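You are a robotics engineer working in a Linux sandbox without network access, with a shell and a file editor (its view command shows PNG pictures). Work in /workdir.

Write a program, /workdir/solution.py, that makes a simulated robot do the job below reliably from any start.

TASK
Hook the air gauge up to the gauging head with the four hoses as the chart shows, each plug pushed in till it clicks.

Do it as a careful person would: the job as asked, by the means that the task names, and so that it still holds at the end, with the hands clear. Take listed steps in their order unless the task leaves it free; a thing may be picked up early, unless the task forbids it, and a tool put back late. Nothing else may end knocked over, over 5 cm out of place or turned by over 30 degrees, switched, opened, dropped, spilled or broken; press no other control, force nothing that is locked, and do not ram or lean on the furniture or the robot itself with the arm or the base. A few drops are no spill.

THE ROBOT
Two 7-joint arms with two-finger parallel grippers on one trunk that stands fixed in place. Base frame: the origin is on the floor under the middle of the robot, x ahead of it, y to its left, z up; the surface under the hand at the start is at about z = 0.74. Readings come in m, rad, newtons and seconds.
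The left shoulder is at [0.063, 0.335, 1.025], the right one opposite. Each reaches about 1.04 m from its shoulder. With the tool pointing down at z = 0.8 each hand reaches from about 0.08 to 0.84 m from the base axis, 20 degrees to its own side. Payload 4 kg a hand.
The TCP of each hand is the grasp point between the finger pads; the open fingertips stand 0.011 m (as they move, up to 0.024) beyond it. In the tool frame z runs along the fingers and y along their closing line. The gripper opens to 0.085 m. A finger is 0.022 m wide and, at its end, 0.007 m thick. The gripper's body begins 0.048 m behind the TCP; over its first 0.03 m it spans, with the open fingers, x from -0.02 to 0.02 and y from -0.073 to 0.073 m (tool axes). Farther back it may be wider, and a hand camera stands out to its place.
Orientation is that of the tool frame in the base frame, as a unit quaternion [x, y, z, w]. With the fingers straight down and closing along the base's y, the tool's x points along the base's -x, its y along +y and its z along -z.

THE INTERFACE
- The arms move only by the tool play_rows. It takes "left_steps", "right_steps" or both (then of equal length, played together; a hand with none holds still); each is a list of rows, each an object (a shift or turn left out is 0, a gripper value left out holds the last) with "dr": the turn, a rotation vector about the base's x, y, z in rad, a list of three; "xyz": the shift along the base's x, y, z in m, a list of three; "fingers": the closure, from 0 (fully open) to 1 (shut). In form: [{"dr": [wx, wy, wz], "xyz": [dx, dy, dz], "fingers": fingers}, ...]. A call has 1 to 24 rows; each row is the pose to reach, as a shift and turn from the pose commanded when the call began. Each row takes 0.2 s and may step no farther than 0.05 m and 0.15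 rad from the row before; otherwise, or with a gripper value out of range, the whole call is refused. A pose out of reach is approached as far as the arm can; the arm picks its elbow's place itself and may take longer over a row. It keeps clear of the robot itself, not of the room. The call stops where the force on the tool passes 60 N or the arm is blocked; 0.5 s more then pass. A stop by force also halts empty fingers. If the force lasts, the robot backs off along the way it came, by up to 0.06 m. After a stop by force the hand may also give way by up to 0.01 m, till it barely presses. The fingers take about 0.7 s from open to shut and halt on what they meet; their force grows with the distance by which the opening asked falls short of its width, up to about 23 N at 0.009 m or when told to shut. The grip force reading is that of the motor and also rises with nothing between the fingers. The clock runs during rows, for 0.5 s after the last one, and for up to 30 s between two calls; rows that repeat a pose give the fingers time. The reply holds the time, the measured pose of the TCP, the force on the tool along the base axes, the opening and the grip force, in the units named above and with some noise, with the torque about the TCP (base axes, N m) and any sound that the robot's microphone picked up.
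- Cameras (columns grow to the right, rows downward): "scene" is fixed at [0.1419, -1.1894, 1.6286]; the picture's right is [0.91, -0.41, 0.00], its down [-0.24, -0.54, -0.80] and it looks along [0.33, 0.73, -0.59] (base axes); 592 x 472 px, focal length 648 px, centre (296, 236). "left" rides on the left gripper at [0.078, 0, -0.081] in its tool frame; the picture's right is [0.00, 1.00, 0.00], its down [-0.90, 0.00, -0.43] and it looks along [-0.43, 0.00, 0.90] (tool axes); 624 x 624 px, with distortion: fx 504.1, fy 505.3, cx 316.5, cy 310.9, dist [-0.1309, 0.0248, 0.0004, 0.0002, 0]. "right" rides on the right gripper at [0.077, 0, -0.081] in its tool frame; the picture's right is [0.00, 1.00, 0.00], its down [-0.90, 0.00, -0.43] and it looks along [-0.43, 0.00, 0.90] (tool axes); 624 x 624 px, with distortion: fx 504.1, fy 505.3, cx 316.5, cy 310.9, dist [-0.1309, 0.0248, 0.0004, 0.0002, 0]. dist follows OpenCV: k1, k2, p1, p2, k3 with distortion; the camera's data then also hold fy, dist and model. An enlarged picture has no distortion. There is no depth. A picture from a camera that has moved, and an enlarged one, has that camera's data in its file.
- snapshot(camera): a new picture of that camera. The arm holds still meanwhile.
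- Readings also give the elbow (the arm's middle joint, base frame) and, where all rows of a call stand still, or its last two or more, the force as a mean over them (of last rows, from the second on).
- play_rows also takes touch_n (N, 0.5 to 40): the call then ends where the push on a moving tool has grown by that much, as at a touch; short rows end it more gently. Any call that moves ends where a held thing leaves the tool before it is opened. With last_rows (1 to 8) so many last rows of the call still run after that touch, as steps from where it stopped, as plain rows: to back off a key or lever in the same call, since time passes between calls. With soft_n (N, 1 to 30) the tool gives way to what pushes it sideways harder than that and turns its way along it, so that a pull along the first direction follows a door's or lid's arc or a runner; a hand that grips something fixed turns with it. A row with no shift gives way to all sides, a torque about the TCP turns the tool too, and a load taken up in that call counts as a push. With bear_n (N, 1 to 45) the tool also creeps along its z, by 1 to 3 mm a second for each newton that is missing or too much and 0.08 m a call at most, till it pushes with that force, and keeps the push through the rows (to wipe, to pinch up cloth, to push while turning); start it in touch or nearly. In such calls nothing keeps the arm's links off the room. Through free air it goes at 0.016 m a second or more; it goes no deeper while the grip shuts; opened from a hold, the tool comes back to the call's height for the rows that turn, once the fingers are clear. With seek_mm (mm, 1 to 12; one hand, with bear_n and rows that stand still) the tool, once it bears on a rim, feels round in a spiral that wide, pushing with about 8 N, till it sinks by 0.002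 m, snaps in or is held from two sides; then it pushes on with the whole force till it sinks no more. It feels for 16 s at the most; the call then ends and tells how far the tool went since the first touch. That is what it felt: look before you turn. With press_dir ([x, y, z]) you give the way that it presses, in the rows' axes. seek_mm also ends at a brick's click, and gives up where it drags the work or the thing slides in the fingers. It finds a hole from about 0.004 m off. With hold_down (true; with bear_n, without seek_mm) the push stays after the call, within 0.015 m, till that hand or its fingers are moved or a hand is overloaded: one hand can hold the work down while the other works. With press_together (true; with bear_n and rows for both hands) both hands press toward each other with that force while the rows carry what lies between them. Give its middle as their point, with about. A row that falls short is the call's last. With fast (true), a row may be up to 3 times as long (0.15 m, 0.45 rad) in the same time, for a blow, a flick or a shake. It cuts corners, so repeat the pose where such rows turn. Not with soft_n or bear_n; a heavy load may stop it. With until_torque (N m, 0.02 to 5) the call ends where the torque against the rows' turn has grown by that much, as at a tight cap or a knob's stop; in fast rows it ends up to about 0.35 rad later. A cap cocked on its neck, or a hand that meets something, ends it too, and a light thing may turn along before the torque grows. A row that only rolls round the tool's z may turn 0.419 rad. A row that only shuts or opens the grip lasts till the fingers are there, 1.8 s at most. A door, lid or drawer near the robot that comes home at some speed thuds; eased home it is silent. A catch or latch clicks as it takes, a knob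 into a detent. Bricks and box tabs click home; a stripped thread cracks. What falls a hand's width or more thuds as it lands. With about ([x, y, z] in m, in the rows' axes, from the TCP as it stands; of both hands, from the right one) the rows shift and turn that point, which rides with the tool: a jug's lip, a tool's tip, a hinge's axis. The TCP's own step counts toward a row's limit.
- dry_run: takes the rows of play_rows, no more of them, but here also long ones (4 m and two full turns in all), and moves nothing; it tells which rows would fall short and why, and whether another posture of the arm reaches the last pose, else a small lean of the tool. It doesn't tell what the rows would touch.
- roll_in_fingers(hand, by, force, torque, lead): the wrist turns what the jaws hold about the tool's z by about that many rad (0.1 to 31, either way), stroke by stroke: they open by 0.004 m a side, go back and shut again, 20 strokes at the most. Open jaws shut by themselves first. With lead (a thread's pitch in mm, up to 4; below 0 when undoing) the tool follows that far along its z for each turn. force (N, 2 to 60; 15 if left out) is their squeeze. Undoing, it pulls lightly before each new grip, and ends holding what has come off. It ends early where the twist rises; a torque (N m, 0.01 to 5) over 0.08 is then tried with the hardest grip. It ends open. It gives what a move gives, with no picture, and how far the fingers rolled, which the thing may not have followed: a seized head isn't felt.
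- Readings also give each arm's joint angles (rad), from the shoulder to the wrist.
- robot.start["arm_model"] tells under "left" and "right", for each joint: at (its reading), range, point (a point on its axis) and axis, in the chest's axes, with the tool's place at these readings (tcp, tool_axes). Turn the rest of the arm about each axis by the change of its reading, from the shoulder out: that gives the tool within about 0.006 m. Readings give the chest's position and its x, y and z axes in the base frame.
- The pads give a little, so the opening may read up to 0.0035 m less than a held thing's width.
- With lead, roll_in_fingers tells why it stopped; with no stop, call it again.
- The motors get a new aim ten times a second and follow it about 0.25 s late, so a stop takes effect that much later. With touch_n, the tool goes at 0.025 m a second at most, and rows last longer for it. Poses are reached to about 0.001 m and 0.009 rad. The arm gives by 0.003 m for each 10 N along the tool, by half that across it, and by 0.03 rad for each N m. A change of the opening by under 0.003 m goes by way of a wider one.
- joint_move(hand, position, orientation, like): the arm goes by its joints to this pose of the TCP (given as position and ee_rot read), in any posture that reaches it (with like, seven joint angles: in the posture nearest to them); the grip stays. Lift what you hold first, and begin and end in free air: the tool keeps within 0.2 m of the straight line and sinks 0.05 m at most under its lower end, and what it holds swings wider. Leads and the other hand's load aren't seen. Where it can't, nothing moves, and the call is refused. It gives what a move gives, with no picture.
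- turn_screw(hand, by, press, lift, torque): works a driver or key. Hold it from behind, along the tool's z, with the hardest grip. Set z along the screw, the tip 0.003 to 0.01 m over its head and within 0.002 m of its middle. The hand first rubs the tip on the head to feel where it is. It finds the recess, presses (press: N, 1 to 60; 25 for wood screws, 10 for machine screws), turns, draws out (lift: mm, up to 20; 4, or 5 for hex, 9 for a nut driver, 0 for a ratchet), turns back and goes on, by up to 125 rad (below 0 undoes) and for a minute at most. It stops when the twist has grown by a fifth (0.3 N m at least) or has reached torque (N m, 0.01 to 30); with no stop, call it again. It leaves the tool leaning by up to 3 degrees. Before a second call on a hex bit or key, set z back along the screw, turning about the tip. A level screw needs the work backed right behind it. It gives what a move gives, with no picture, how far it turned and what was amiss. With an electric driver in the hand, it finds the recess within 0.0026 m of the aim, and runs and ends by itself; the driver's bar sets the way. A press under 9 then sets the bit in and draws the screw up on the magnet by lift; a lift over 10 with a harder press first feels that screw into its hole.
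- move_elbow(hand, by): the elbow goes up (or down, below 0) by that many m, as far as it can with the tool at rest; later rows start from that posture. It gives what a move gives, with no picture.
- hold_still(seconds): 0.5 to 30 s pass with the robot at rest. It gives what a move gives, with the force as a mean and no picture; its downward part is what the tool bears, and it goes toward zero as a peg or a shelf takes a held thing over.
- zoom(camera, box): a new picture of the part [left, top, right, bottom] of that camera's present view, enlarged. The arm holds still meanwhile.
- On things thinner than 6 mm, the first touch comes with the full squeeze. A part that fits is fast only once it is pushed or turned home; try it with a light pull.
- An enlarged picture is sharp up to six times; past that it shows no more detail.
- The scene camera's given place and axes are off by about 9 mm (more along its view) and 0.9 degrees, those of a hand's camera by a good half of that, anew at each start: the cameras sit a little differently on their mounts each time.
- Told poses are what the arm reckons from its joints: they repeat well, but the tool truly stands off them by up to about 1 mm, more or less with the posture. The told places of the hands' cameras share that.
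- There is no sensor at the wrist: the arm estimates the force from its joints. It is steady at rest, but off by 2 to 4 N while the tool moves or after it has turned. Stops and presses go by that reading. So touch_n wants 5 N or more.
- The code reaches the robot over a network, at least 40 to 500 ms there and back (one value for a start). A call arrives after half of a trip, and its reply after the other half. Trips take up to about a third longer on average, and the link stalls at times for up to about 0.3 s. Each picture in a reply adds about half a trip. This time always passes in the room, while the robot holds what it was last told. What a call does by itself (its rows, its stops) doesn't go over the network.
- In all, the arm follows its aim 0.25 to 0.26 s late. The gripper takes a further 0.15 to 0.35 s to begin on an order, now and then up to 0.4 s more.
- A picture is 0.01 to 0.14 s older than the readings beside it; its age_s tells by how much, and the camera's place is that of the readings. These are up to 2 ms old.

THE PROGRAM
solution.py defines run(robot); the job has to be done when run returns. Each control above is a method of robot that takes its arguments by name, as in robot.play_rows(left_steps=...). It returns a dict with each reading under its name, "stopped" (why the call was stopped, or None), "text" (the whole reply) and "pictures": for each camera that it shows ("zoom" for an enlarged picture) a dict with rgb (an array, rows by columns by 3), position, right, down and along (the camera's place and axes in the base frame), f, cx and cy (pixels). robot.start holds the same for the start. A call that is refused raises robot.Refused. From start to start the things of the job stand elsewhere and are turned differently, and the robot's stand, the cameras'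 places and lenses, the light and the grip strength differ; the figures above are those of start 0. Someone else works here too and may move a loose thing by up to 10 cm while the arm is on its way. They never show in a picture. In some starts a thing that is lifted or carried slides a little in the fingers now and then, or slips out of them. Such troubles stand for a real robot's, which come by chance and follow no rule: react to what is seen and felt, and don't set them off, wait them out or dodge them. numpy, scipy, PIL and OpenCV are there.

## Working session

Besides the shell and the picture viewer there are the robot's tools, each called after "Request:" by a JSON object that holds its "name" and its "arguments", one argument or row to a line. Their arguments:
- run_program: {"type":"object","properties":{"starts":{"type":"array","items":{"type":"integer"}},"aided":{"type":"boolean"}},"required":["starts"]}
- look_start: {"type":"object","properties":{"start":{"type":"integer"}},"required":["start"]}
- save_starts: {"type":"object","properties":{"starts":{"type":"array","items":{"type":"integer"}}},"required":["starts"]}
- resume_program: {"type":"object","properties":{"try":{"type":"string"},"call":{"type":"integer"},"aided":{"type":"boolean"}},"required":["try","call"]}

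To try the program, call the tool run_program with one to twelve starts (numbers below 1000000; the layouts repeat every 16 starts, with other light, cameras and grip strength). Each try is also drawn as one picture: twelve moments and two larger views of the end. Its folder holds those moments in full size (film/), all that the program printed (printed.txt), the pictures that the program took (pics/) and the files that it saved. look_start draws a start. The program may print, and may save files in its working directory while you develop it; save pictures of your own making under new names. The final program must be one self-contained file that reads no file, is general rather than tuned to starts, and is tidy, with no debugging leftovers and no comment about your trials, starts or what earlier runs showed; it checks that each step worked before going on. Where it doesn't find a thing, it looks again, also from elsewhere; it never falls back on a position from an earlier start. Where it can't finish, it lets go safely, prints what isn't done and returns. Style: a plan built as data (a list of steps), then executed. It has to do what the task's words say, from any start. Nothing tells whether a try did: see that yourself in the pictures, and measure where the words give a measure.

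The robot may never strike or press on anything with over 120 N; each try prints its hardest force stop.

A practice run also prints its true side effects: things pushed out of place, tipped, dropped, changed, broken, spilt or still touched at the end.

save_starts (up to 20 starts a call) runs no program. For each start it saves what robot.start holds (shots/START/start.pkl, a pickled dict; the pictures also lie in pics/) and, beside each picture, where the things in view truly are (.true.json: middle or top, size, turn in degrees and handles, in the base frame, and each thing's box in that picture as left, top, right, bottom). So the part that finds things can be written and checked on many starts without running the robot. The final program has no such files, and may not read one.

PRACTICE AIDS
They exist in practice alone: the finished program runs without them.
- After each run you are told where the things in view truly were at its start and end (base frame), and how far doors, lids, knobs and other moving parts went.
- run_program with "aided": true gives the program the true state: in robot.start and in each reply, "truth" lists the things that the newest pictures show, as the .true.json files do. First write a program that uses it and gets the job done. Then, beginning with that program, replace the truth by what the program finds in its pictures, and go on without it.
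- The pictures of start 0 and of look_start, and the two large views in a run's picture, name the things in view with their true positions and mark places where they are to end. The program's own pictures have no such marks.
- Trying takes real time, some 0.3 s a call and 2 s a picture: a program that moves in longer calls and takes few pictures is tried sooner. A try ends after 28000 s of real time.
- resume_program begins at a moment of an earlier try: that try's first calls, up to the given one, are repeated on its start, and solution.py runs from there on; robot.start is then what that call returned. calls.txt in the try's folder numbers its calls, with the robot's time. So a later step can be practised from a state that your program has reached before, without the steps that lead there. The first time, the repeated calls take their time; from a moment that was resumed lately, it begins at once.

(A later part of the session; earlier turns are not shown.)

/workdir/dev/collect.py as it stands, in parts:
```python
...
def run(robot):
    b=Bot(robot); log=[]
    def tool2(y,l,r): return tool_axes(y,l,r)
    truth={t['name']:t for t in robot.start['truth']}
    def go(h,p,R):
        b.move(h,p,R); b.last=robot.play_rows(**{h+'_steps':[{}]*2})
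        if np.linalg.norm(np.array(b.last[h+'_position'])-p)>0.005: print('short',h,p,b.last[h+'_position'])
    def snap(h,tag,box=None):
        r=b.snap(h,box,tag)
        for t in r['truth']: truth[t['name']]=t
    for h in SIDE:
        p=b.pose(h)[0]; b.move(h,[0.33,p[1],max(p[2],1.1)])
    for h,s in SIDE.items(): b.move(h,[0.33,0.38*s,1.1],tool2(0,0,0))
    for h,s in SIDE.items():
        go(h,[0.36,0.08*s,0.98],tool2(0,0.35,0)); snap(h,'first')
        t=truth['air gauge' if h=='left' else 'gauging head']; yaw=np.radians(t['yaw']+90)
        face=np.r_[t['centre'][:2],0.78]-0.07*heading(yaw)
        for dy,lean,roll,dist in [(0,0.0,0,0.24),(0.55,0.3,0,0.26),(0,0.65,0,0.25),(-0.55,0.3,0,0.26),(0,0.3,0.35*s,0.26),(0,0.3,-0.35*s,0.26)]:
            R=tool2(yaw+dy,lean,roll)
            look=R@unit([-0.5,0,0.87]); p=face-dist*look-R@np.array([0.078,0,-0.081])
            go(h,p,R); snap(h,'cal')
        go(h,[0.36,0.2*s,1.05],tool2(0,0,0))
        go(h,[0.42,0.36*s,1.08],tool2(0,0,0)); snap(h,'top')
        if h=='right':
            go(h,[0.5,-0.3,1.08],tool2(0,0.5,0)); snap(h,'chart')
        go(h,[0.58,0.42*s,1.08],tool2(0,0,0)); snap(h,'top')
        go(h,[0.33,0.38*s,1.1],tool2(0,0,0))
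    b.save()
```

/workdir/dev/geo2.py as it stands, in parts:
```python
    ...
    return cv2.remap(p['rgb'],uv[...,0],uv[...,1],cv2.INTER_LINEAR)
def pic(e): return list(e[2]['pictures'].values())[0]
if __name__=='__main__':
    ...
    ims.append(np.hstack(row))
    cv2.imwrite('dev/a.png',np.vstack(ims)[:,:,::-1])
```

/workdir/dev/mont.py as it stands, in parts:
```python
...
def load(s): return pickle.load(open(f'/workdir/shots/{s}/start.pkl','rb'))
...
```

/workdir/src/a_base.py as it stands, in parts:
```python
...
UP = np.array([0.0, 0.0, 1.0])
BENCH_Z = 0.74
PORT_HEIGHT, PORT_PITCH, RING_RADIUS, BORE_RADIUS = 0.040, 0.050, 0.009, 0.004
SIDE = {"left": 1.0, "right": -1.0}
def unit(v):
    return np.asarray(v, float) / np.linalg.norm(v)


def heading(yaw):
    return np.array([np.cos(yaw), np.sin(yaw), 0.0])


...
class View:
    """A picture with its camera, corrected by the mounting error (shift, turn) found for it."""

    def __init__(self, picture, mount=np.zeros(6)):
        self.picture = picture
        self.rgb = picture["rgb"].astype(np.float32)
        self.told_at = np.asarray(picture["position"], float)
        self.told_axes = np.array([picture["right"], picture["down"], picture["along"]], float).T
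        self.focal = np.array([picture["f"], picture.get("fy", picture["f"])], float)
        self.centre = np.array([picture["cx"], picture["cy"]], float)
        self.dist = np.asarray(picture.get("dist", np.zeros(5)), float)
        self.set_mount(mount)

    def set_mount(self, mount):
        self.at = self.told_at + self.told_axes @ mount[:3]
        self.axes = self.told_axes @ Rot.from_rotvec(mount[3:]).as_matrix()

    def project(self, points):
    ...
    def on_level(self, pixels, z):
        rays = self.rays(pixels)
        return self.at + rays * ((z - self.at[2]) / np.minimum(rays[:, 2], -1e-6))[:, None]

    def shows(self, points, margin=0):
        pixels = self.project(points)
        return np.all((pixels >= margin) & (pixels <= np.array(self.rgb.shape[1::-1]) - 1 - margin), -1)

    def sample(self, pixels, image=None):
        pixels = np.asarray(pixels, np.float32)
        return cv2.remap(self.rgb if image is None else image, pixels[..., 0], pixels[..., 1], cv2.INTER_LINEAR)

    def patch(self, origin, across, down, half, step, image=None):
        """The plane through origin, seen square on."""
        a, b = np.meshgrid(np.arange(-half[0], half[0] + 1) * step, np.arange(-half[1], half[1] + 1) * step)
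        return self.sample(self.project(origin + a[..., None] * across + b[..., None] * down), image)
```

```bash
cd /workdir; python3 - <<'E'
s=open('src/a_base.py').read()
s=s.replace('''    def __init__(self, picture, mount=np.zeros(6)):
        self.picture = picture
        self.rgb = picture["rgb"].astype(np.float32)
''','''    def __init__(self, picture, mount, gain):
        self.rgb = picture["rgb"].astype(np.float32) * np.float32(gain)
''')
open('src/a_base.py','w').write(s)
E
cat > src/b_ports.py <<'E'


def hue_and_saturation(rgb):
    hsv = cv2.cvtColor(np.float32(rgb), cv2.COLOR_RGB2HSV)
    return hsv[..., 0], hsv[..., 1], hsv[..., 2]


def grey_gain(rgb):
    """Channel gains that take the colour cast out of a picture that shows mostly grey bench."""
    _, saturation, value = hue_and_saturation(rgb)
    grey = np.median(rgb[(saturation < 0.3) & (value > np.percentile(value, 35))], axis=0)
    return grey.mean() / grey


class Box:
    """An instrument, placed by the middle of its row of ports and the heading into them."""

    def __init__(self, name, middle, yaw):
        self.name, self.middle, self.yaw = name, np.asarray(middle, float), yaw

    @property
    def inward(self):
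        return heading(self.yaw)

    @property
    def leftward(self):
        return heading(self.yaw + np.pi / 2)

    def port(self, index):
        return self.middle + self.leftward * PORT_PITCH * (1.5 - index)


def ring_blobs(view):
    """Rough places of brass rings with a dark bore, each with the instrument that its surround tells."""
    smooth = cv2.GaussianBlur(view.rgb, (0, 0), 0.8)
    hue, saturation, value = hue_and_saturation(smooth)
    mask = ((hue > 20) & (hue < 75) & (saturation > 0.33) & (value > 25)).astype(np.uint8)
    found = []
    for contour in cv2.findContours(mask, cv2.RETR_EXTERNAL, cv2.CHAIN_APPROX_NONE)[0]:
        if len(contour) < 20:
            continue
        centre, size, angle = cv2.fitEllipse(contour)
        place = view.on_level(centre, BENCH_Z + PORT_HEIGHT)[0]
        width = max(size) / view.focal[0] * ((place - view.at) @ view.axes[:, 2])
        if not (0.013 < width < 0.026 and abs(cv2.contourArea(contour) / (np.pi * size[0] * size[1] / 4) - 1) < 0.12):
            continue
        turn = np.linspace(0, 2 * np.pi, 24, endpoint=False)
        rim = (np.c_[np.cos(turn), np.sin(turn)] * size / 2) @ Rot.from_euler("z", -angle, True).as_matrix()[:2, :2]
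        bore, ring, face = np.median(view.sample(centre + np.multiply.outer([0.1, 0.7, 1.5], rim), smooth), axis=1)
        if bore[0] < 0.75 * ring[0]:
            found.append(("head" if face[1] > 1.15 * face[0] and face[1] > 1.05 * face[2] else "gauge", place))
    return found


def find_boxes(view):
    """The instruments of which all four ports show."""
    blobs, boxes = ring_blobs(view), {}
    for name in ("gauge", "head"):
        points = sorted((p for n, p in blobs if n == name), key=lambda p: -p[1])
        for i, first in enumerate(points):
            for last in points[i + 3:]:
                row = [first + (last - first) * k / 3 for k in range(4)]
                if abs(np.linalg.norm(last - first) - 3 * PORT_PITCH) < 0.015 and all(
                        min(np.linalg.norm(p - q) for p in points) < 0.004 for q in row):
                    boxes[name] = Box(name, (first + last) / 2, np.arctan2(last[0] - first[0], first[1] - last[1]))
    return boxes


def best_match(image, template):
    """Offset (pixels) of the template from the image's middle, and how well it fits there."""
    score = cv2.matchTemplate(np.float32(image), np.float32(template), cv2.TM_CCOEFF_NORMED)
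    row, column = np.unravel_index(np.argmax(score), score.shape)
    if not (0 < row < score.shape[0] - 1 and 0 < column < score.shape[1] - 1):
        return np.zeros(2), 0.0
    peak = [i + 0.5 * (a - c) / min(a - 2 * b + c, -1e-9) for i, (a, b, c) in
            ((column, score[row, column - 1:column + 2]), (row, score[row - 1:row + 2, column]))]
    return np.array(peak) - (np.array(score.shape[::-1]) - 1) / 2, float(score[row, column])


def locate_ring(view, box, index, reach=0.012):
    """Where on the instrument's face the port's ring shows, or None if it is hidden."""
    step, half = 0.00025, 46
    if not view.shows(box.port(index), 20):
        return None
    face = view.patch(box.port(index), -box.leftward, -UP, [half + int(reach / step)] * 2, step)
    radius = np.hypot(*np.mgrid[-half:half + 1, -half:half + 1]) * step
    template = cv2.GaussianBlur(np.float32((radius < RING_RADIUS) & (radius > BORE_RADIUS)), (0, 0), 2)
    offset, score = best_match(face[..., 0] - face[..., 2], template)
    return box.port(index) - step * (offset[0] * box.leftward + offset[1] * UP) if score > 0.85 else None


def ring_sightings(view, boxes):
    places = [(box.name, i, locate_ring(view, box, i)) for box in boxes.values() for i in range(4)]
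    return [(name, i, view.project(place)) for name, i, place in places if place is not None]


def adjust(views, boxes, mount):
    """Fits the camera's mounting error and the instruments' places to the rings seen in all views."""
    sightings = [ring_sightings(view, boxes) for view in views]
    names = list(boxes)
    start = np.concatenate([np.r_[boxes[n].middle[:2], boxes[n].yaw] for n in names])

    def unpack(x):
        places = (start + x[7:7 + len(start)]).reshape(-1, 3)
        return {n: Box(n, np.r_[p[:2], BENCH_Z + PORT_HEIGHT + x[6]], p[2]) for n, p in zip(names, places)}

    def misfit(x):
        fitted, slack = unpack(x), x[7 + len(start):].reshape(-1, 3)
        errors = [x[:3] / 0.006, x[3:6] / 0.01, x[6:7] / 0.001, x[7:7 + len(start)] / 0.1, slack.ravel() / 0.0004]
        for view, seen, shift in zip(views, sightings, slack):
            view.set_mount(x[:6])
            errors += [(view.project(fitted[n].port(i) + shift) - pixel) / 0.25 for n, i, pixel in seen]
        return np.concatenate(errors)

    fit = least_squares(misfit, np.r_[mount, np.zeros(1 + len(start) + 3 * len(views))],
                        x_scale=0.001, loss="soft_l1", f_scale=2.0)
    misfit(fit.x)
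    spread = np.sqrt(np.diag(np.linalg.inv(fit.jac.T @ fit.jac))[:3]).max()
    return fit.x[:6], unpack(fit.x), spread, fit, sightings
E
cat > dev/t_cal.py <<'E'
import pickle,time,glob
exec(open('src/a_base.py').read()+open('src/b_ports.py').read())
np.set_printoptions(suppress=True,linewidth=200,precision=2)
out={}; crops=[]
for s in [1,2,3,5,6,8,11,13]:
    log=pickle.load(open(f'runs/005_start{s}/log.pkl','rb'))
    truth={t['name']:t for e in log for t in e[2]['truth']}
    for h in SIDE:
        es=[e for e in log if e[1]==h and e[0] in('first','cal')]
        gain=grey_gain(es[0][2]['pictures'][h]['rgb'])
        views=[View(e[2]['pictures'][h],np.zeros(6),gain) for e in es]
        t=time.time()
        fb=[find_boxes(v) for v in views]
        boxes={}
        for f in fb[::-1]: boxes.update(f)
        mount=np.zeros(6)
        for it in range(2): mount,boxes,spread,fit,sight=adjust(views,boxes,mount)
        err=[]
        for n,b in boxes.items():
            T=truth['air gauge' if n=='gauge' else 'gauging head']
            err.append(f"{n} {(b.middle+0.07*b.inward-np.r_[T['centre'][:2],0.78])*1000} {np.degrees(b.yaw)-90-T['yaw']:.1f}")
        n0=7+3*len(boxes)
        print(s,h[0],''.join(str(len(f)) for f in fb),[len(x) for x in sight],mount*1000,f'sp {spread*1000:.2f} slack {np.std(fit.x[n0:])*1000:.2f} px {np.std(fit.fun[n0+3*len(views):])*.25:.2f}',*err,f'{time.time()-t:.1f}s')
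        out[s,h]=(mount,gain,{n:(b.middle,b.yaw) for n,b in boxes.items()})
        v=views[0]; e=es[0]; Rt=Rot.from_quat(e[3][h+'_ee_rot']).as_matrix(); pt=np.array(e[3][h+'_position'])
        crops.append(np.hstack([v.patch(pt+Rt@[0.011,y,0.011],Rt[:,1],-Rt[:,2],[50,50],0.0001) for y in(-0.0425,0.0425)]))
        c=crops[-1]; c*=2; c[50,::4]=255; c[::4,50]=255; c[::4,151]=255
pickle.dump(out,open('dev/cal.pkl','wb'))
cv2.imwrite('dev/a.png',np.clip(np.vstack([np.hstack(crops[i:i+4]) for i in range(0,16,4)]),0,255)[:,:,::-1].astype(np.uint8))
E
python3 dev/t_cal.py
```

```text
1 l 1111111 [4, 4, 4, 4, 4, 4, 4] [  0.26  -2.38 -14.49  -4.87  -2.84   2.87] sp 1.00 slack 0.19 px 0.04 gauge [-0.13 -1.39 -0.39] -0.1 0.7s
1 r 1111111 [4, 4, 4, 4, 4, 4, 4] [ -0.2    0.62   2.31  -5.63 -15.4    6.12] sp 0.86 slack 0.11 px 0.04 head [ 0.59  0.36 -0.15] 0.4 0.8s
2 l 1111111 [4, 4, 4, 4, 4, 4, 4] [-2.14  2.47 -2.56  8.4   0.43 -8.38] sp 0.72 slack 0.09 px 0.03 gauge [ 0.4   0.16 -0.33] -0.4 0.7s
2 r 2110111 [8, 4, 5, 5, 4, 4, 6] [-1.31 -4.91  7.76  0.02 10.64 -4.47] sp 0.68 slack 0.20 px 0.05 head [-1.59  2.02  0.87] -0.2 gauge [-1.9   2.    0.87] -0.3 1.1s
3 l 1111111 [4, 4, 4, 4, 4, 4, 4] [ 2.94  0.86  2.04  2.16 -3.54  3.45] sp 0.76 slack 0.12 px 0.02 gauge [-0.03  0.2   0.42] 0.2 1.0s
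3 r 1111111 [4, 4, 4, 4, 4, 4, 4] [ 6.65  1.57  1.19 -4.26 -2.52  7.2 ] sp 0.80 slack 0.26 px 0.05 head [-0.68 -0.46 -1.12] -0.4 1.2s
5 l 2111111 [7, 4, 5, 4, 6, 4, 5] [-1.64 -0.09 -1.93 -5.04 -1.41 -0.52] sp 0.77 slack 0.13 px 0.03 gauge [0.8  0.28 0.25] -0.2 head [0.21 0.69 0.25] 0.3 0.7s
5 r 1111111 [4, 4, 4, 4, 4, 4, 4] [ 4.99  2.27 -5.65 -3.72  3.42  7.98] sp 0.96 slack 0.20 px 0.03 head [-0.42 -1.31 -0.06] 0.2 0.6s
6 l 2111111 [8, 4, 4, 5, 4, 4, 5] [-0.67  4.08  7.31  0.87 -7.47  1.73] sp 0.72 slack 0.20 px 0.05 gauge [ 0.82 -0.76  0.27] 0.2 head [ 0.03 -0.67  0.27] -0.5 0.9s
6 r 1111111 [4, 4, 4, 4, 4, 4, 4] [ 1.83  2.48  0.43 -0.8   3.41  2.45] sp 0.78 slack 0.08 px 0.02 head [ 0.92  1.12 -0.09] -0.4 0.6s
8 l 2111111 [7, 4, 4, 4, 5, 4, 5] [ 1.3   0.7  -0.6   5.31 11.2   3.91] sp 0.80 slack 0.12 px 0.04 gauge [-0.33  0.48  0.23] -0.2 head [0.69 0.01 0.23] -0.3 0.7s
8 r 1111111 [4, 4, 4, 4, 4, 4, 4] [ -1.79  -3.29 -12.7    4.    -6.09  -7.96] sp 0.93 slack 0.09 px 0.02 head [1.53 0.45 0.06] -0.4 0.7s
11 l 1111111 [4, 4, 4, 4, 4, 4, 4] [ 1.52 -2.86 -1.56 -0.94 -5.94 -0.47] sp 0.80 slack 0.07 px 0.04 gauge [-0.2   0.62 -0.  ] -0.4 0.6s
11 r 2111111 [8, 4, 4, 4, 4, 4, 4] [ 1.48  4.11  0.78  4.15  0.32 -4.82] sp 0.85 slack 0.06 px 0.02 head [ 1.28 -0.03 -0.2 ] -0.5 gauge [ 1.56  0.39 -0.2 ] -0.4 0.7s
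13 l 1111111 [4, 4, 4, 4, 4, 4, 4] [ 0.39  1.98 -5.06 -2.18 -1.54 -4.14] sp 0.88 slack 0.22 px 0.04 gauge [-0.11  0.57  0.2 ] 0.3 0.7s
13 r 1111111 [4, 4, 4, 4, 4, 4, 4] [-0.74 -2.21  3.87 -7.96  3.35 -8.14] sp 0.89 slack 0.24 px 0.06 head [ 1.08  1.66 -0.25] 0.1 0.7s
```

View /workdir/dev/a.png

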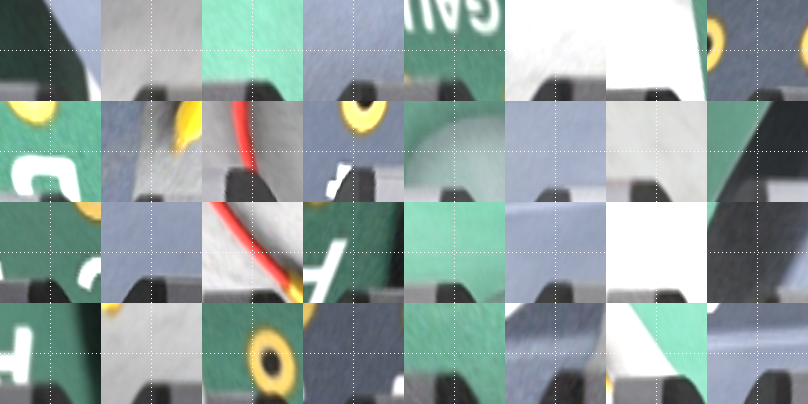

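```bash
cd /workdir; cat > dev/t_col.py <<'E'
import pickle,time,glob
exec(open('src/a_base.py').read()+open('src/b_ports.py').read())
np.set_printoptions(suppress=True,linewidth=200,precision=2)
cal=pickle.load(open('dev/cal.pkl','rb')); stats={}
for s in [1,2,3,5,6,8,11,13]:
    log=pickle.load(open(f'runs/005_start{s}/log.pkl','rb'))
    for tag,h,r,last in log:
        v=View(r['pictures'][h],*cal[s,h][:2])
        if tag=='cal':
            for n,(m,y) in cal[s,h][2].items():
                b=Box(n,m,y)
                if v.shows(b.middle,50):
                    for nm,p in[(n,b.middle),(n+'top',b.middle+0.02*b.inward+0.05*UP),('ring',b.port(1)+0.0065*UP)]: stats.setdefault(nm,[]).append(v.sample(v.project(p)[None,None])[0,0])
        if tag!='top': continue
        for t in r['truth']:
            if 'plug' in t['name'] and v.shows(t['centre'],20):
                a=heading(np.radians(t['yaw']+90 if t['yaw']<0 else t['yaw']-90)); c=np.array(t['centre'])
                if v.project(c)[1]>390: continue
                for nm,p in[(t['name'],c+0.005*UP),('ferrule',c-0.021*a+0.004*UP),('stem',c+0.021*a+0.003*UP),('bench',c+0.05*a)]: stats.setdefault(nm,[]).append(v.sample(v.project(p)[None,None])[0,0])
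for k,x in stats.items():
    H,S,V=hue_and_saturation(np.array(x)[None]); H=np.where(H>300,H-360,H)
    print(k,len(x),np.percentile(H,[5,50,95]),np.percentile(S,[5,50,95]),np.percentile(V,[5,50,95]))
# obstacle overlay
def wire(im,v,b,lo,hi):
    P=[b.middle-0.04*UP+x*b.inward+y*b.leftward+z*UP for x in(lo[0],hi[0]) for y in(lo[1],hi[1]) for z in(lo[2],hi[2])]
    for i in range(8):
        for k in(1,2,4):
            if i&k==0: cv2.polylines(im,[v.project(np.linspace(P[i],P[i|k],10)).round().astype(np.int32)],False,(255,0,255),1)
ims=[]
for s,idx in[(3,0),(3,7),(5,9)]:
    tag,h,r,last=pickle.load(open(f'runs/005_start{s}/log.pkl','rb'))[idx]
    v=View(r['pictures'][h],*cal[s,h][:2]); im=np.clip(v.rgb*1.3,0,255).astype(np.uint8)
    B={n:Box(n,*x) for hh in SIDE for n,x in cal[s,hh][2].items()}
    for b in B.values(): wire(im,v,b,(0,-.105,0),(.14,.105,.09))
    wire(im,v,B['gauge'],(0.075,-.095,0.09),(.135,.095,.32))
    wire(im,v,B['head'],(0.03,-.075,0.09),(.125,.095,.155))
    ims.append(im)
d=pickle.load(open('shots/14/start.pkl','rb')); g=cv2.resize(d['pictures']['scene']['rgb'][0:260,100:360],(624,624),interpolation=cv2.INTER_CUBIC)
ims.append(np.clip(g*1.5,0,255).astype(np.uint8))
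cv2.imwrite('dev/a.png',np.vstack([np.hstack(ims[:2]),np.hstack(ims[2:])])[:,:,::-1])
E
python3 dev/t_col.py
```

```text
gauge 49 [214.27 220.53 225.44] [0.16 0.19 0.21] [ 46.61  64.48 102.6 ]
gaugetop 49 [213.74 221.17 224.53] [0.12 0.16 0.18] [ 74.75  87.93 108.7 ]
ring 98 [42.1  43.52 45.74] [0.58 0.61 0.62] [ 96.95 140.21 208.17]
yellow plug 25 [46.41 48.28 48.8 ] [0.62 0.78 0.83] [138.9  183.71 223.54]
ferrule 95 [41.99 43.38 55.19] [0.38 0.62 0.72] [128.21 186.32 244.24]
stem 95 [39.91 41.87 44.9 ] [0.42 0.62 0.68] [ 92.13 137.67 206.79]
bench 95 [-31.63 158.89 283.83] [0.   0.01 0.04] [ 86.29 118.37 143.23]
blue plug 21 [220.47 222.03 223.09] [0.57 0.7  0.73] [116.97 155.89 180.36]
head 49 [154.36 157.88 159.7 ] [0.34 0.37 0.42] [ 54.3   75.75 108.38]
headtop 49 [155.98 158.55 162.36] [0.26 0.32 0.35] [ 72.22  94.28 123.84]
red plug 21 [0.71 1.55 2.15] [0.53 0.67 0.72] [157.51 176.58 202.12]
green plug 28 [136.89 137.85 138.73] [0.44 0.6  0.64] [120.61 145.78 170.7 ]
```

View /workdir/dev/a.png

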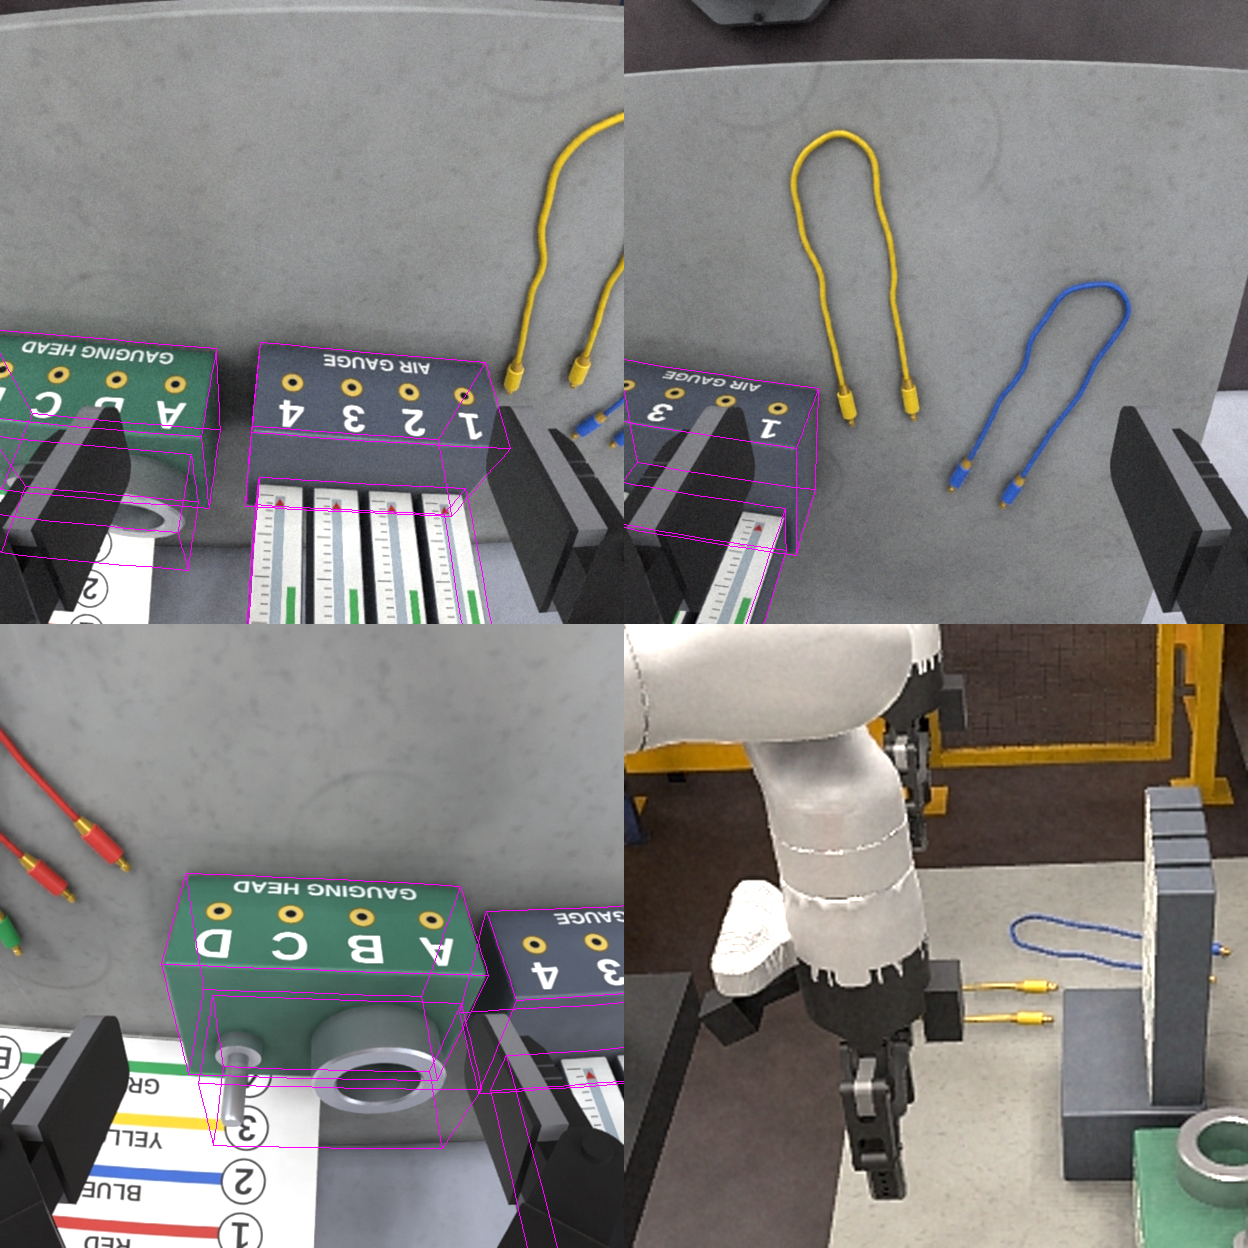

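```bash
cd /workdir; cat > src/c_plugs.py <<'E'


HUES = {"red": 2.0, "yellow": 48.0, "green": 138.0, "blue": 222.0, "brass": 45.0}
COLOURS = ("red", "yellow", "green", "blue")
PLUG_RADIUS, HOSE_RADIUS, SHOULDER, TIP = 0.007, 0.00275, 0.015, 0.027
# Stacked solids of revolution, as (material, [(place along the axis, radius), ...]), from the body's middle.
PLUG_PARTS = (
    ("hose", [(-0.040, HOSE_RADIUS), (-0.027, HOSE_RADIUS)]),
    ("brass", [(-0.027, 0.0039), (-0.015, 0.0055)]),
    ("body", [(-0.015, 0.006), (-0.014, PLUG_RADIUS), (0.014, PLUG_RADIUS), (SHOULDER, 0.006)]),
    ("brass", [(SHOULDER, 0.00315), (0.0255, 0.00315), (TIP, 0.002)]),
)
# Probe points (along, sideways, toward the camera) for the rough search, by what should show there.
PROBES = {
    "body": [(s, t, 4) for s in (-10, -4, 2, 8) for t in (-4.5, 0, 4.5)] + [(12, 0, 7), (-12, 0, 7)],
    "brass": [(-18, -3, 4), (-18, 3, 4), (-18, 0, 5), (-23, 0, 4), (22, 0, 3), (24, 0, 3)],
    "hose": [(-32, 0, 2), (-37, 0, 2)],
    "beside": [(s, t, 0) for s in (-8, 0, 8) for t in (-10, 10)] + [(23, -6, 0), (23, 6, 0), (-31, -7, 0), (-31, 7, 0)],
    "ahead": [(36, 0, 0), (36, -3, 0), (36, 3, 0), (41, 0, 0)],
}


def likeness(rgb, colour):
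    """How much each pixel looks like that colour, from 0 to 1."""
    hue, saturation, value = hue_and_saturation(rgb)
    off = np.abs((hue - HUES[colour] + 180) % 360 - 180)
    return (np.clip((16 - off) / 6, 0, 1) * np.clip((saturation - 0.27) / 0.16, 0, 1)
            * np.clip((value - 14) / 12, 0, 1))


class Plug:
    """A plug's pose: the middle of its body, and axes (toward the tip, sideways, up) as columns."""

    def __init__(self, colour, centre, axes):
        self.colour, self.centre, self.axes = colour, np.asarray(centre, float), axes

    @property
    def axis(self):
        return self.axes[:, 0]

    @property
    def yaw(self):
        return np.arctan2(self.axis[1], self.axis[0])

    def moved(self, x):
        """Shifted along, sideways and up, then yawed and pitched by x."""
        return Plug(self.colour, self.centre + self.axes @ x[:3], self.axes @ Rot.from_euler("ZY", x[3:5]).as_matrix())

    def carried(self, shift, turn):
        return Plug(self.colour, shift + turn @ self.centre, turn @ self.axes)


def level_plug(colour, centre, yaw):
    return Plug(colour, centre, Rot.from_euler("z", yaw).as_matrix())


def probe_scores(view, colour, centres, axes):
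    """For many poses at once: how well the colours round each agree with a plug's, up to 1."""
    toward = view.at - centres
    toward -= axes * np.sum(toward * axes, 1, keepdims=True)
    toward /= np.linalg.norm(toward, axis=1, keepdims=True)
    frames = np.stack([axes, np.cross(toward, axes), toward], 1)
    seen = {}
    for name, points in PROBES.items():
        rgb = view.sample(view.project(centres[:, None] + np.array(points) / 1000 @ frames))
        seen[name] = likeness(rgb, "brass" if name == "brass" else colour).mean(1)
    return (0.4 * seen["body"] + 0.3 * seen["brass"] + 0.3 * seen["hose"]) * seen["body"] \
        - 0.5 * seen["beside"] - 0.2 * seen["ahead"]


def outline(view, plug):
    """Points of the plug's visible edges (plug frame), their outward picture normals, and which are brass."""
    turn = np.linspace(0, 2 * np.pi, 48, endpoint=False)
    camera_along = (view.at - plug.centre) @ plug.axis
    nearest_first = sorted(PLUG_PARTS, key=lambda p: max(p[1][0][0] - camera_along, camera_along - p[1][-1][0]))
    scale = view.focal[0] / np.linalg.norm(plug.centre - view.at)
    covers, points, normals, brass = [], [], [], []
    for material, profile in nearest_first:
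        model = np.vstack([np.c_[np.full(len(turn), s), r * np.cos(turn), r * np.sin(turn)] for s, r in profile])
        pixels = view.project(plug.centre + model @ plug.axes.T).astype(np.float32)
        hull = cv2.convexHull(pixels, returnPoints=False).ravel()
        loop = np.r_[hull, hull[0]]
        run = np.r_[0, np.cumsum(np.linalg.norm(np.diff(pixels[loop], axis=0), axis=1))]
        for at in np.arange(0, run[-1], 0.0008 * scale) if material != "hose" else ():
            k = np.searchsorted(run, at, "right") - 1
            a, b, part = loop[k], loop[k + 1], (at - run[k]) / (run[k + 1] - run[k])
            pixel = pixels[a] + part * (pixels[b] - pixels[a])
            if all(cv2.pointPolygonTest(c, (float(pixel[0]), float(pixel[1])), True) < -0.0004 * scale for c in covers):
                normal = unit((pixels[b] - pixels[a])[::-1] * [1, -1])
                points.append(model[a] + part * (model[b] - model[a]))
                normals.append(normal * np.sign(normal @ (pixel - pixels[hull].mean(0))))
                brass.append(material == "brass")
        covers.append(pixels[hull])
    return np.array(points), np.array(normals), np.array(brass), scale


def find_edges(view, plug, reach):
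    """Looks along each outline normal, up to reach (m), for where the part's colour ends."""
    points, normals, brass, scale = outline(view, plug)
    pixels = view.project(plug.centre + points @ plug.axes.T)
    step, gap = max(0.5, 0.00012 * scale), 4
    count = max(3, int(reach * scale / step))
    offsets = np.arange(-count - gap, count + gap + 1) * step
    rgb = view.sample(pixels[:, None] + offsets[:, None] * normals[:, None])
    rgb = cv2.GaussianBlur(rgb, (7, 1), 1.2)
    inside = np.where(brass[:, None], likeness(rgb, "brass"), likeness(rgb, plug.colour))
    ends = np.clip(inside[:, :-2 * gap] - inside[:, 2 * gap:], 0, 1)
    chroma = rgb - rgb.mean(2, keepdims=True)
    slope = np.linalg.norm(np.gradient(chroma, axis=1), axis=2)[:, gap:-gap]
    rows = np.arange(len(points))
    best = np.clip(np.argmax(slope * np.minimum(ends, 0.5), 1), 1, 2 * count - 1)
    a, b, c = slope[rows, best - 1], slope[rows, best], slope[rows, best + 1]
    offset = (best - count + np.clip(0.5 * (a - c) / np.minimum(a - 2 * b + c, -1e-6), -1, 1)) * step
    found = (ends[rows, best] > 0.3) & (np.abs(offset) < (count - 0.5) * step)
    return points[found], normals[found], (pixels + offset[:, None] * normals)[found], scale, len(points)


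def fit_plug(views, guess, slack):
    """Refines a plug's pose on its edges. slack: how far each of Plug.moved's numbers may be off."""
    x, agreement = np.zeros(5), 0.0
    for reach in (0.003, 0.002, 0.0012, 0.0008, 0.0006):
        edges = [find_edges(view, guess.moved(x), reach) for view in views]

        def misfit(y):
            plug = guess.moved(y)
            return np.concatenate([np.sum((view.project(plug.centre + points @ plug.axes.T) - pixels) * normals, 1)
                                   / max(0.5, 0.00012 * scale)
                                   for view, (points, normals, pixels, scale, _) in zip(views, edges)] + [y / slack])

        fit = least_squares(misfit, x, x_scale=[1e-3] * 3 + [0.05] * 2, loss="cauchy", f_scale=reach / 0.0005)
        x, agreement = fit.x, np.sum(np.abs(fit.fun[:-5]) < 2) / sum(e[4] for e in edges)
    return guess.moved(x), agreement


def lying_plugs(view, colour, near=None):
    """Plugs of that colour that lie on or just over the bench, the clearest first."""
    level = BENCH_Z + PLUG_RADIUS
    middle, half = (np.r_[near[:2], level], 130) if near is not None else (np.r_[view.at[0] + 0.15, view.at[1], level], 420)
    plan = view.patch(middle, np.array([1.0, 0, 0]), np.array([0, 1.0, 0]), (half, half), 0.001)
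    mask = (likeness(cv2.GaussianBlur(plan, (0, 0), 0.8), colour) > 0.5).astype(np.uint8)
    count, _, stats, spots = cv2.connectedComponentsWithStats(
        (cv2.distanceTransform(mask, cv2.DIST_L2, 5) > 4.6).astype(np.uint8))
    yaws, along, aside = (g.ravel() for g in np.meshgrid(np.radians(np.arange(0, 360, 6)),
                                                         np.arange(-10, 11, 2) / 1000, np.arange(-3, 4, 1.5) / 1000))
    axes = np.c_[np.cos(yaws), np.sin(yaws), 0 * yaws]
    shifts = along[:, None] * axes + aside[:, None] * np.cross(UP, axes)
    rough = []
    for label in range(1, count):
        area = stats[label, cv2.CC_STAT_AREA]
        if not 12 < area < 1200:
            continue
        centres = middle + np.r_[spots[label] - half, 0] / 1000 + shifts
        scores = probe_scores(view, colour, centres, axes)
        best = np.argmax(scores)
        if scores[best] > 0.45:
            rough.append((scores[best], level_plug(colour, centres[best], yaws[best])))
    plugs = []
    for score, guess in sorted(rough, key=lambda r: -r[0]):
        plug, agreement = fit_plug([view], guess, np.array([0.01, 0.01, 0.004, 0.3, 0.08]))
        plug.score, plug.agreement = score, agreement
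        if agreement > 0.35 and all(np.linalg.norm(plug.centre - p.centre) > 0.01 for p in plugs):
            plugs.append(plug)
    return plugs
E
cat > dev/t_plug.py <<'E'
import pickle,time,glob
exec(open('src/a_base.py').read()+open('src/b_ports.py').read()+open('src/c_plugs.py').read())
np.set_printoptions(suppress=True,linewidth=200,precision=1)
cal=pickle.load(open('dev/cal.pkl','rb')); E=[]
for s in [1,2,3,5,6,8,11,13]:
    log=pickle.load(open(f'runs/005_start{s}/log.pkl','rb'))
    T={(t['name'],tuple(t['centre'])):t for e in log for t in e[2]['truth'] if 'plug' in t['name']}
    for k,(tag,h,r,last) in enumerate(log):
        v=View(r['pictures'][h],*cal[s,h][:2]); t0=time.time(); hit=set()
        for c in COLOURS:
            for p in lying_plugs(v,c):
                key=min((k for k in T if k[0].startswith(c)),key=lambda k:np.linalg.norm(k[1]-p.centre)); t=T[key]
                e=(p.centre-t['centre'])*1000; dy=(np.degrees(p.yaw)-(t['yaw']+90 if t['yaw']<0 else t['yaw']-90)+180)%360-180
                if np.linalg.norm(e)>8 or abs(dy)>8: print('BAD',s,k,tag,h,c,p.centre*1000,e,round(dy),round(p.score,2),round(p.agreement,2),v.project(p.centre))
                else: E.append(np.r_[p.axes.T@e,dy,np.degrees(np.arcsin(p.axis[2])),p.score*100,p.agreement*100]); hit.add(key)
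        if tag=='top':
            for t in r['truth']:
                if 'plug' in t['name'] and (t['name'],tuple(t['centre'])) not in hit and v.shows(t['centre'],30): print('miss',s,k,h,t['name'],v.project(t['centre']))
E=np.array(E); print(len(E),time.time()-t0); print(np.percentile(E,[0,5,50,95,100],axis=0))
E
python3 dev/t_plug.py
```

```text
BAD 1 0 first left yellow [506.  214.5 728.8] [ 15.    6.5 -18.2] -1 1.0 0.77 [484.3 259.2]
BAD 1 0 first left yellow [513.8 284.2 726.2] [ 17.8  13.2 -20.8] -1 1.0 0.8 [562.3 265.3]
BAD 1 0 first left blue [678.7 312.6 726.3] [ 28.7  14.6 -20.7] 0 1.0 0.81 [534.7 383.6]
BAD 1 0 first left blue [688.3 382.8 724.5] [ 32.3  20.8 -22.5] -1 1.0 0.83 [591.9 386.4]
BAD 1 1 cal left yellow [495.6 212.2 737.4] [ 4.6  4.2 -9.6] 6 1.0 0.75 [561.8 337.1]
BAD 1 2 cal left yellow [498.1 219.7 735.7] [  7.1  11.7 -11.3] 22 0.95 0.43 [476.1 396.2]
BAD 1 2 cal left blue [692.2 406.4 722.3] [ 36.2  44.4 -24.7] -4 1.0 0.87 [449.9 528.1]
BAD 1 3 cal left yellow [502.9 215.3 739.3] [11.9  7.3 -7.7] -1 1.0 0.73 [555.3 302.7]
BAD 1 3 cal left blue [678.4 315.4 736.5] [ 28.4  17.4 -10.5] -1 1.0 0.79 [558.1 389.5]
BAD 1 3 cal left blue [684.3 382.5 737.1] [28.3 20.5 -9.9] -173 0.6 0.45 [615.  392.3]
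BAD 1 4 cal left yellow [498.5 208.7 737.2] [ 7.5  0.7 -9.8] -1 1.0 0.75 [565.4 219.6]
BAD 1 4 cal left yellow [ 546.  -205.9  746.7] [  55.  -413.9   -0.3] -62 0.47 0.36 [ 67.7 456.5]
BAD 1 5 cal left yellow [501.6 221.7 732.8] [ 10.6  13.7 -14.2] -43 1.0 0.66 [498.4 273. ]
BAD 1 5 cal left yellow [508.3 288.8 733.4] [ 12.3  17.8 -13.6] 5 1.0 0.78 [563.8 268.2]
BAD 1 5 cal left blue [689.5 396.3 727.2] [ 33.5  34.3 -19.8] -2 1.0 0.85 [568.7 383.2]
BAD 1 5 cal left blue [690.  336.4 722.6] [ 34.  -25.6 -24.4] 8 0.9 0.6 [524.5 393.2]
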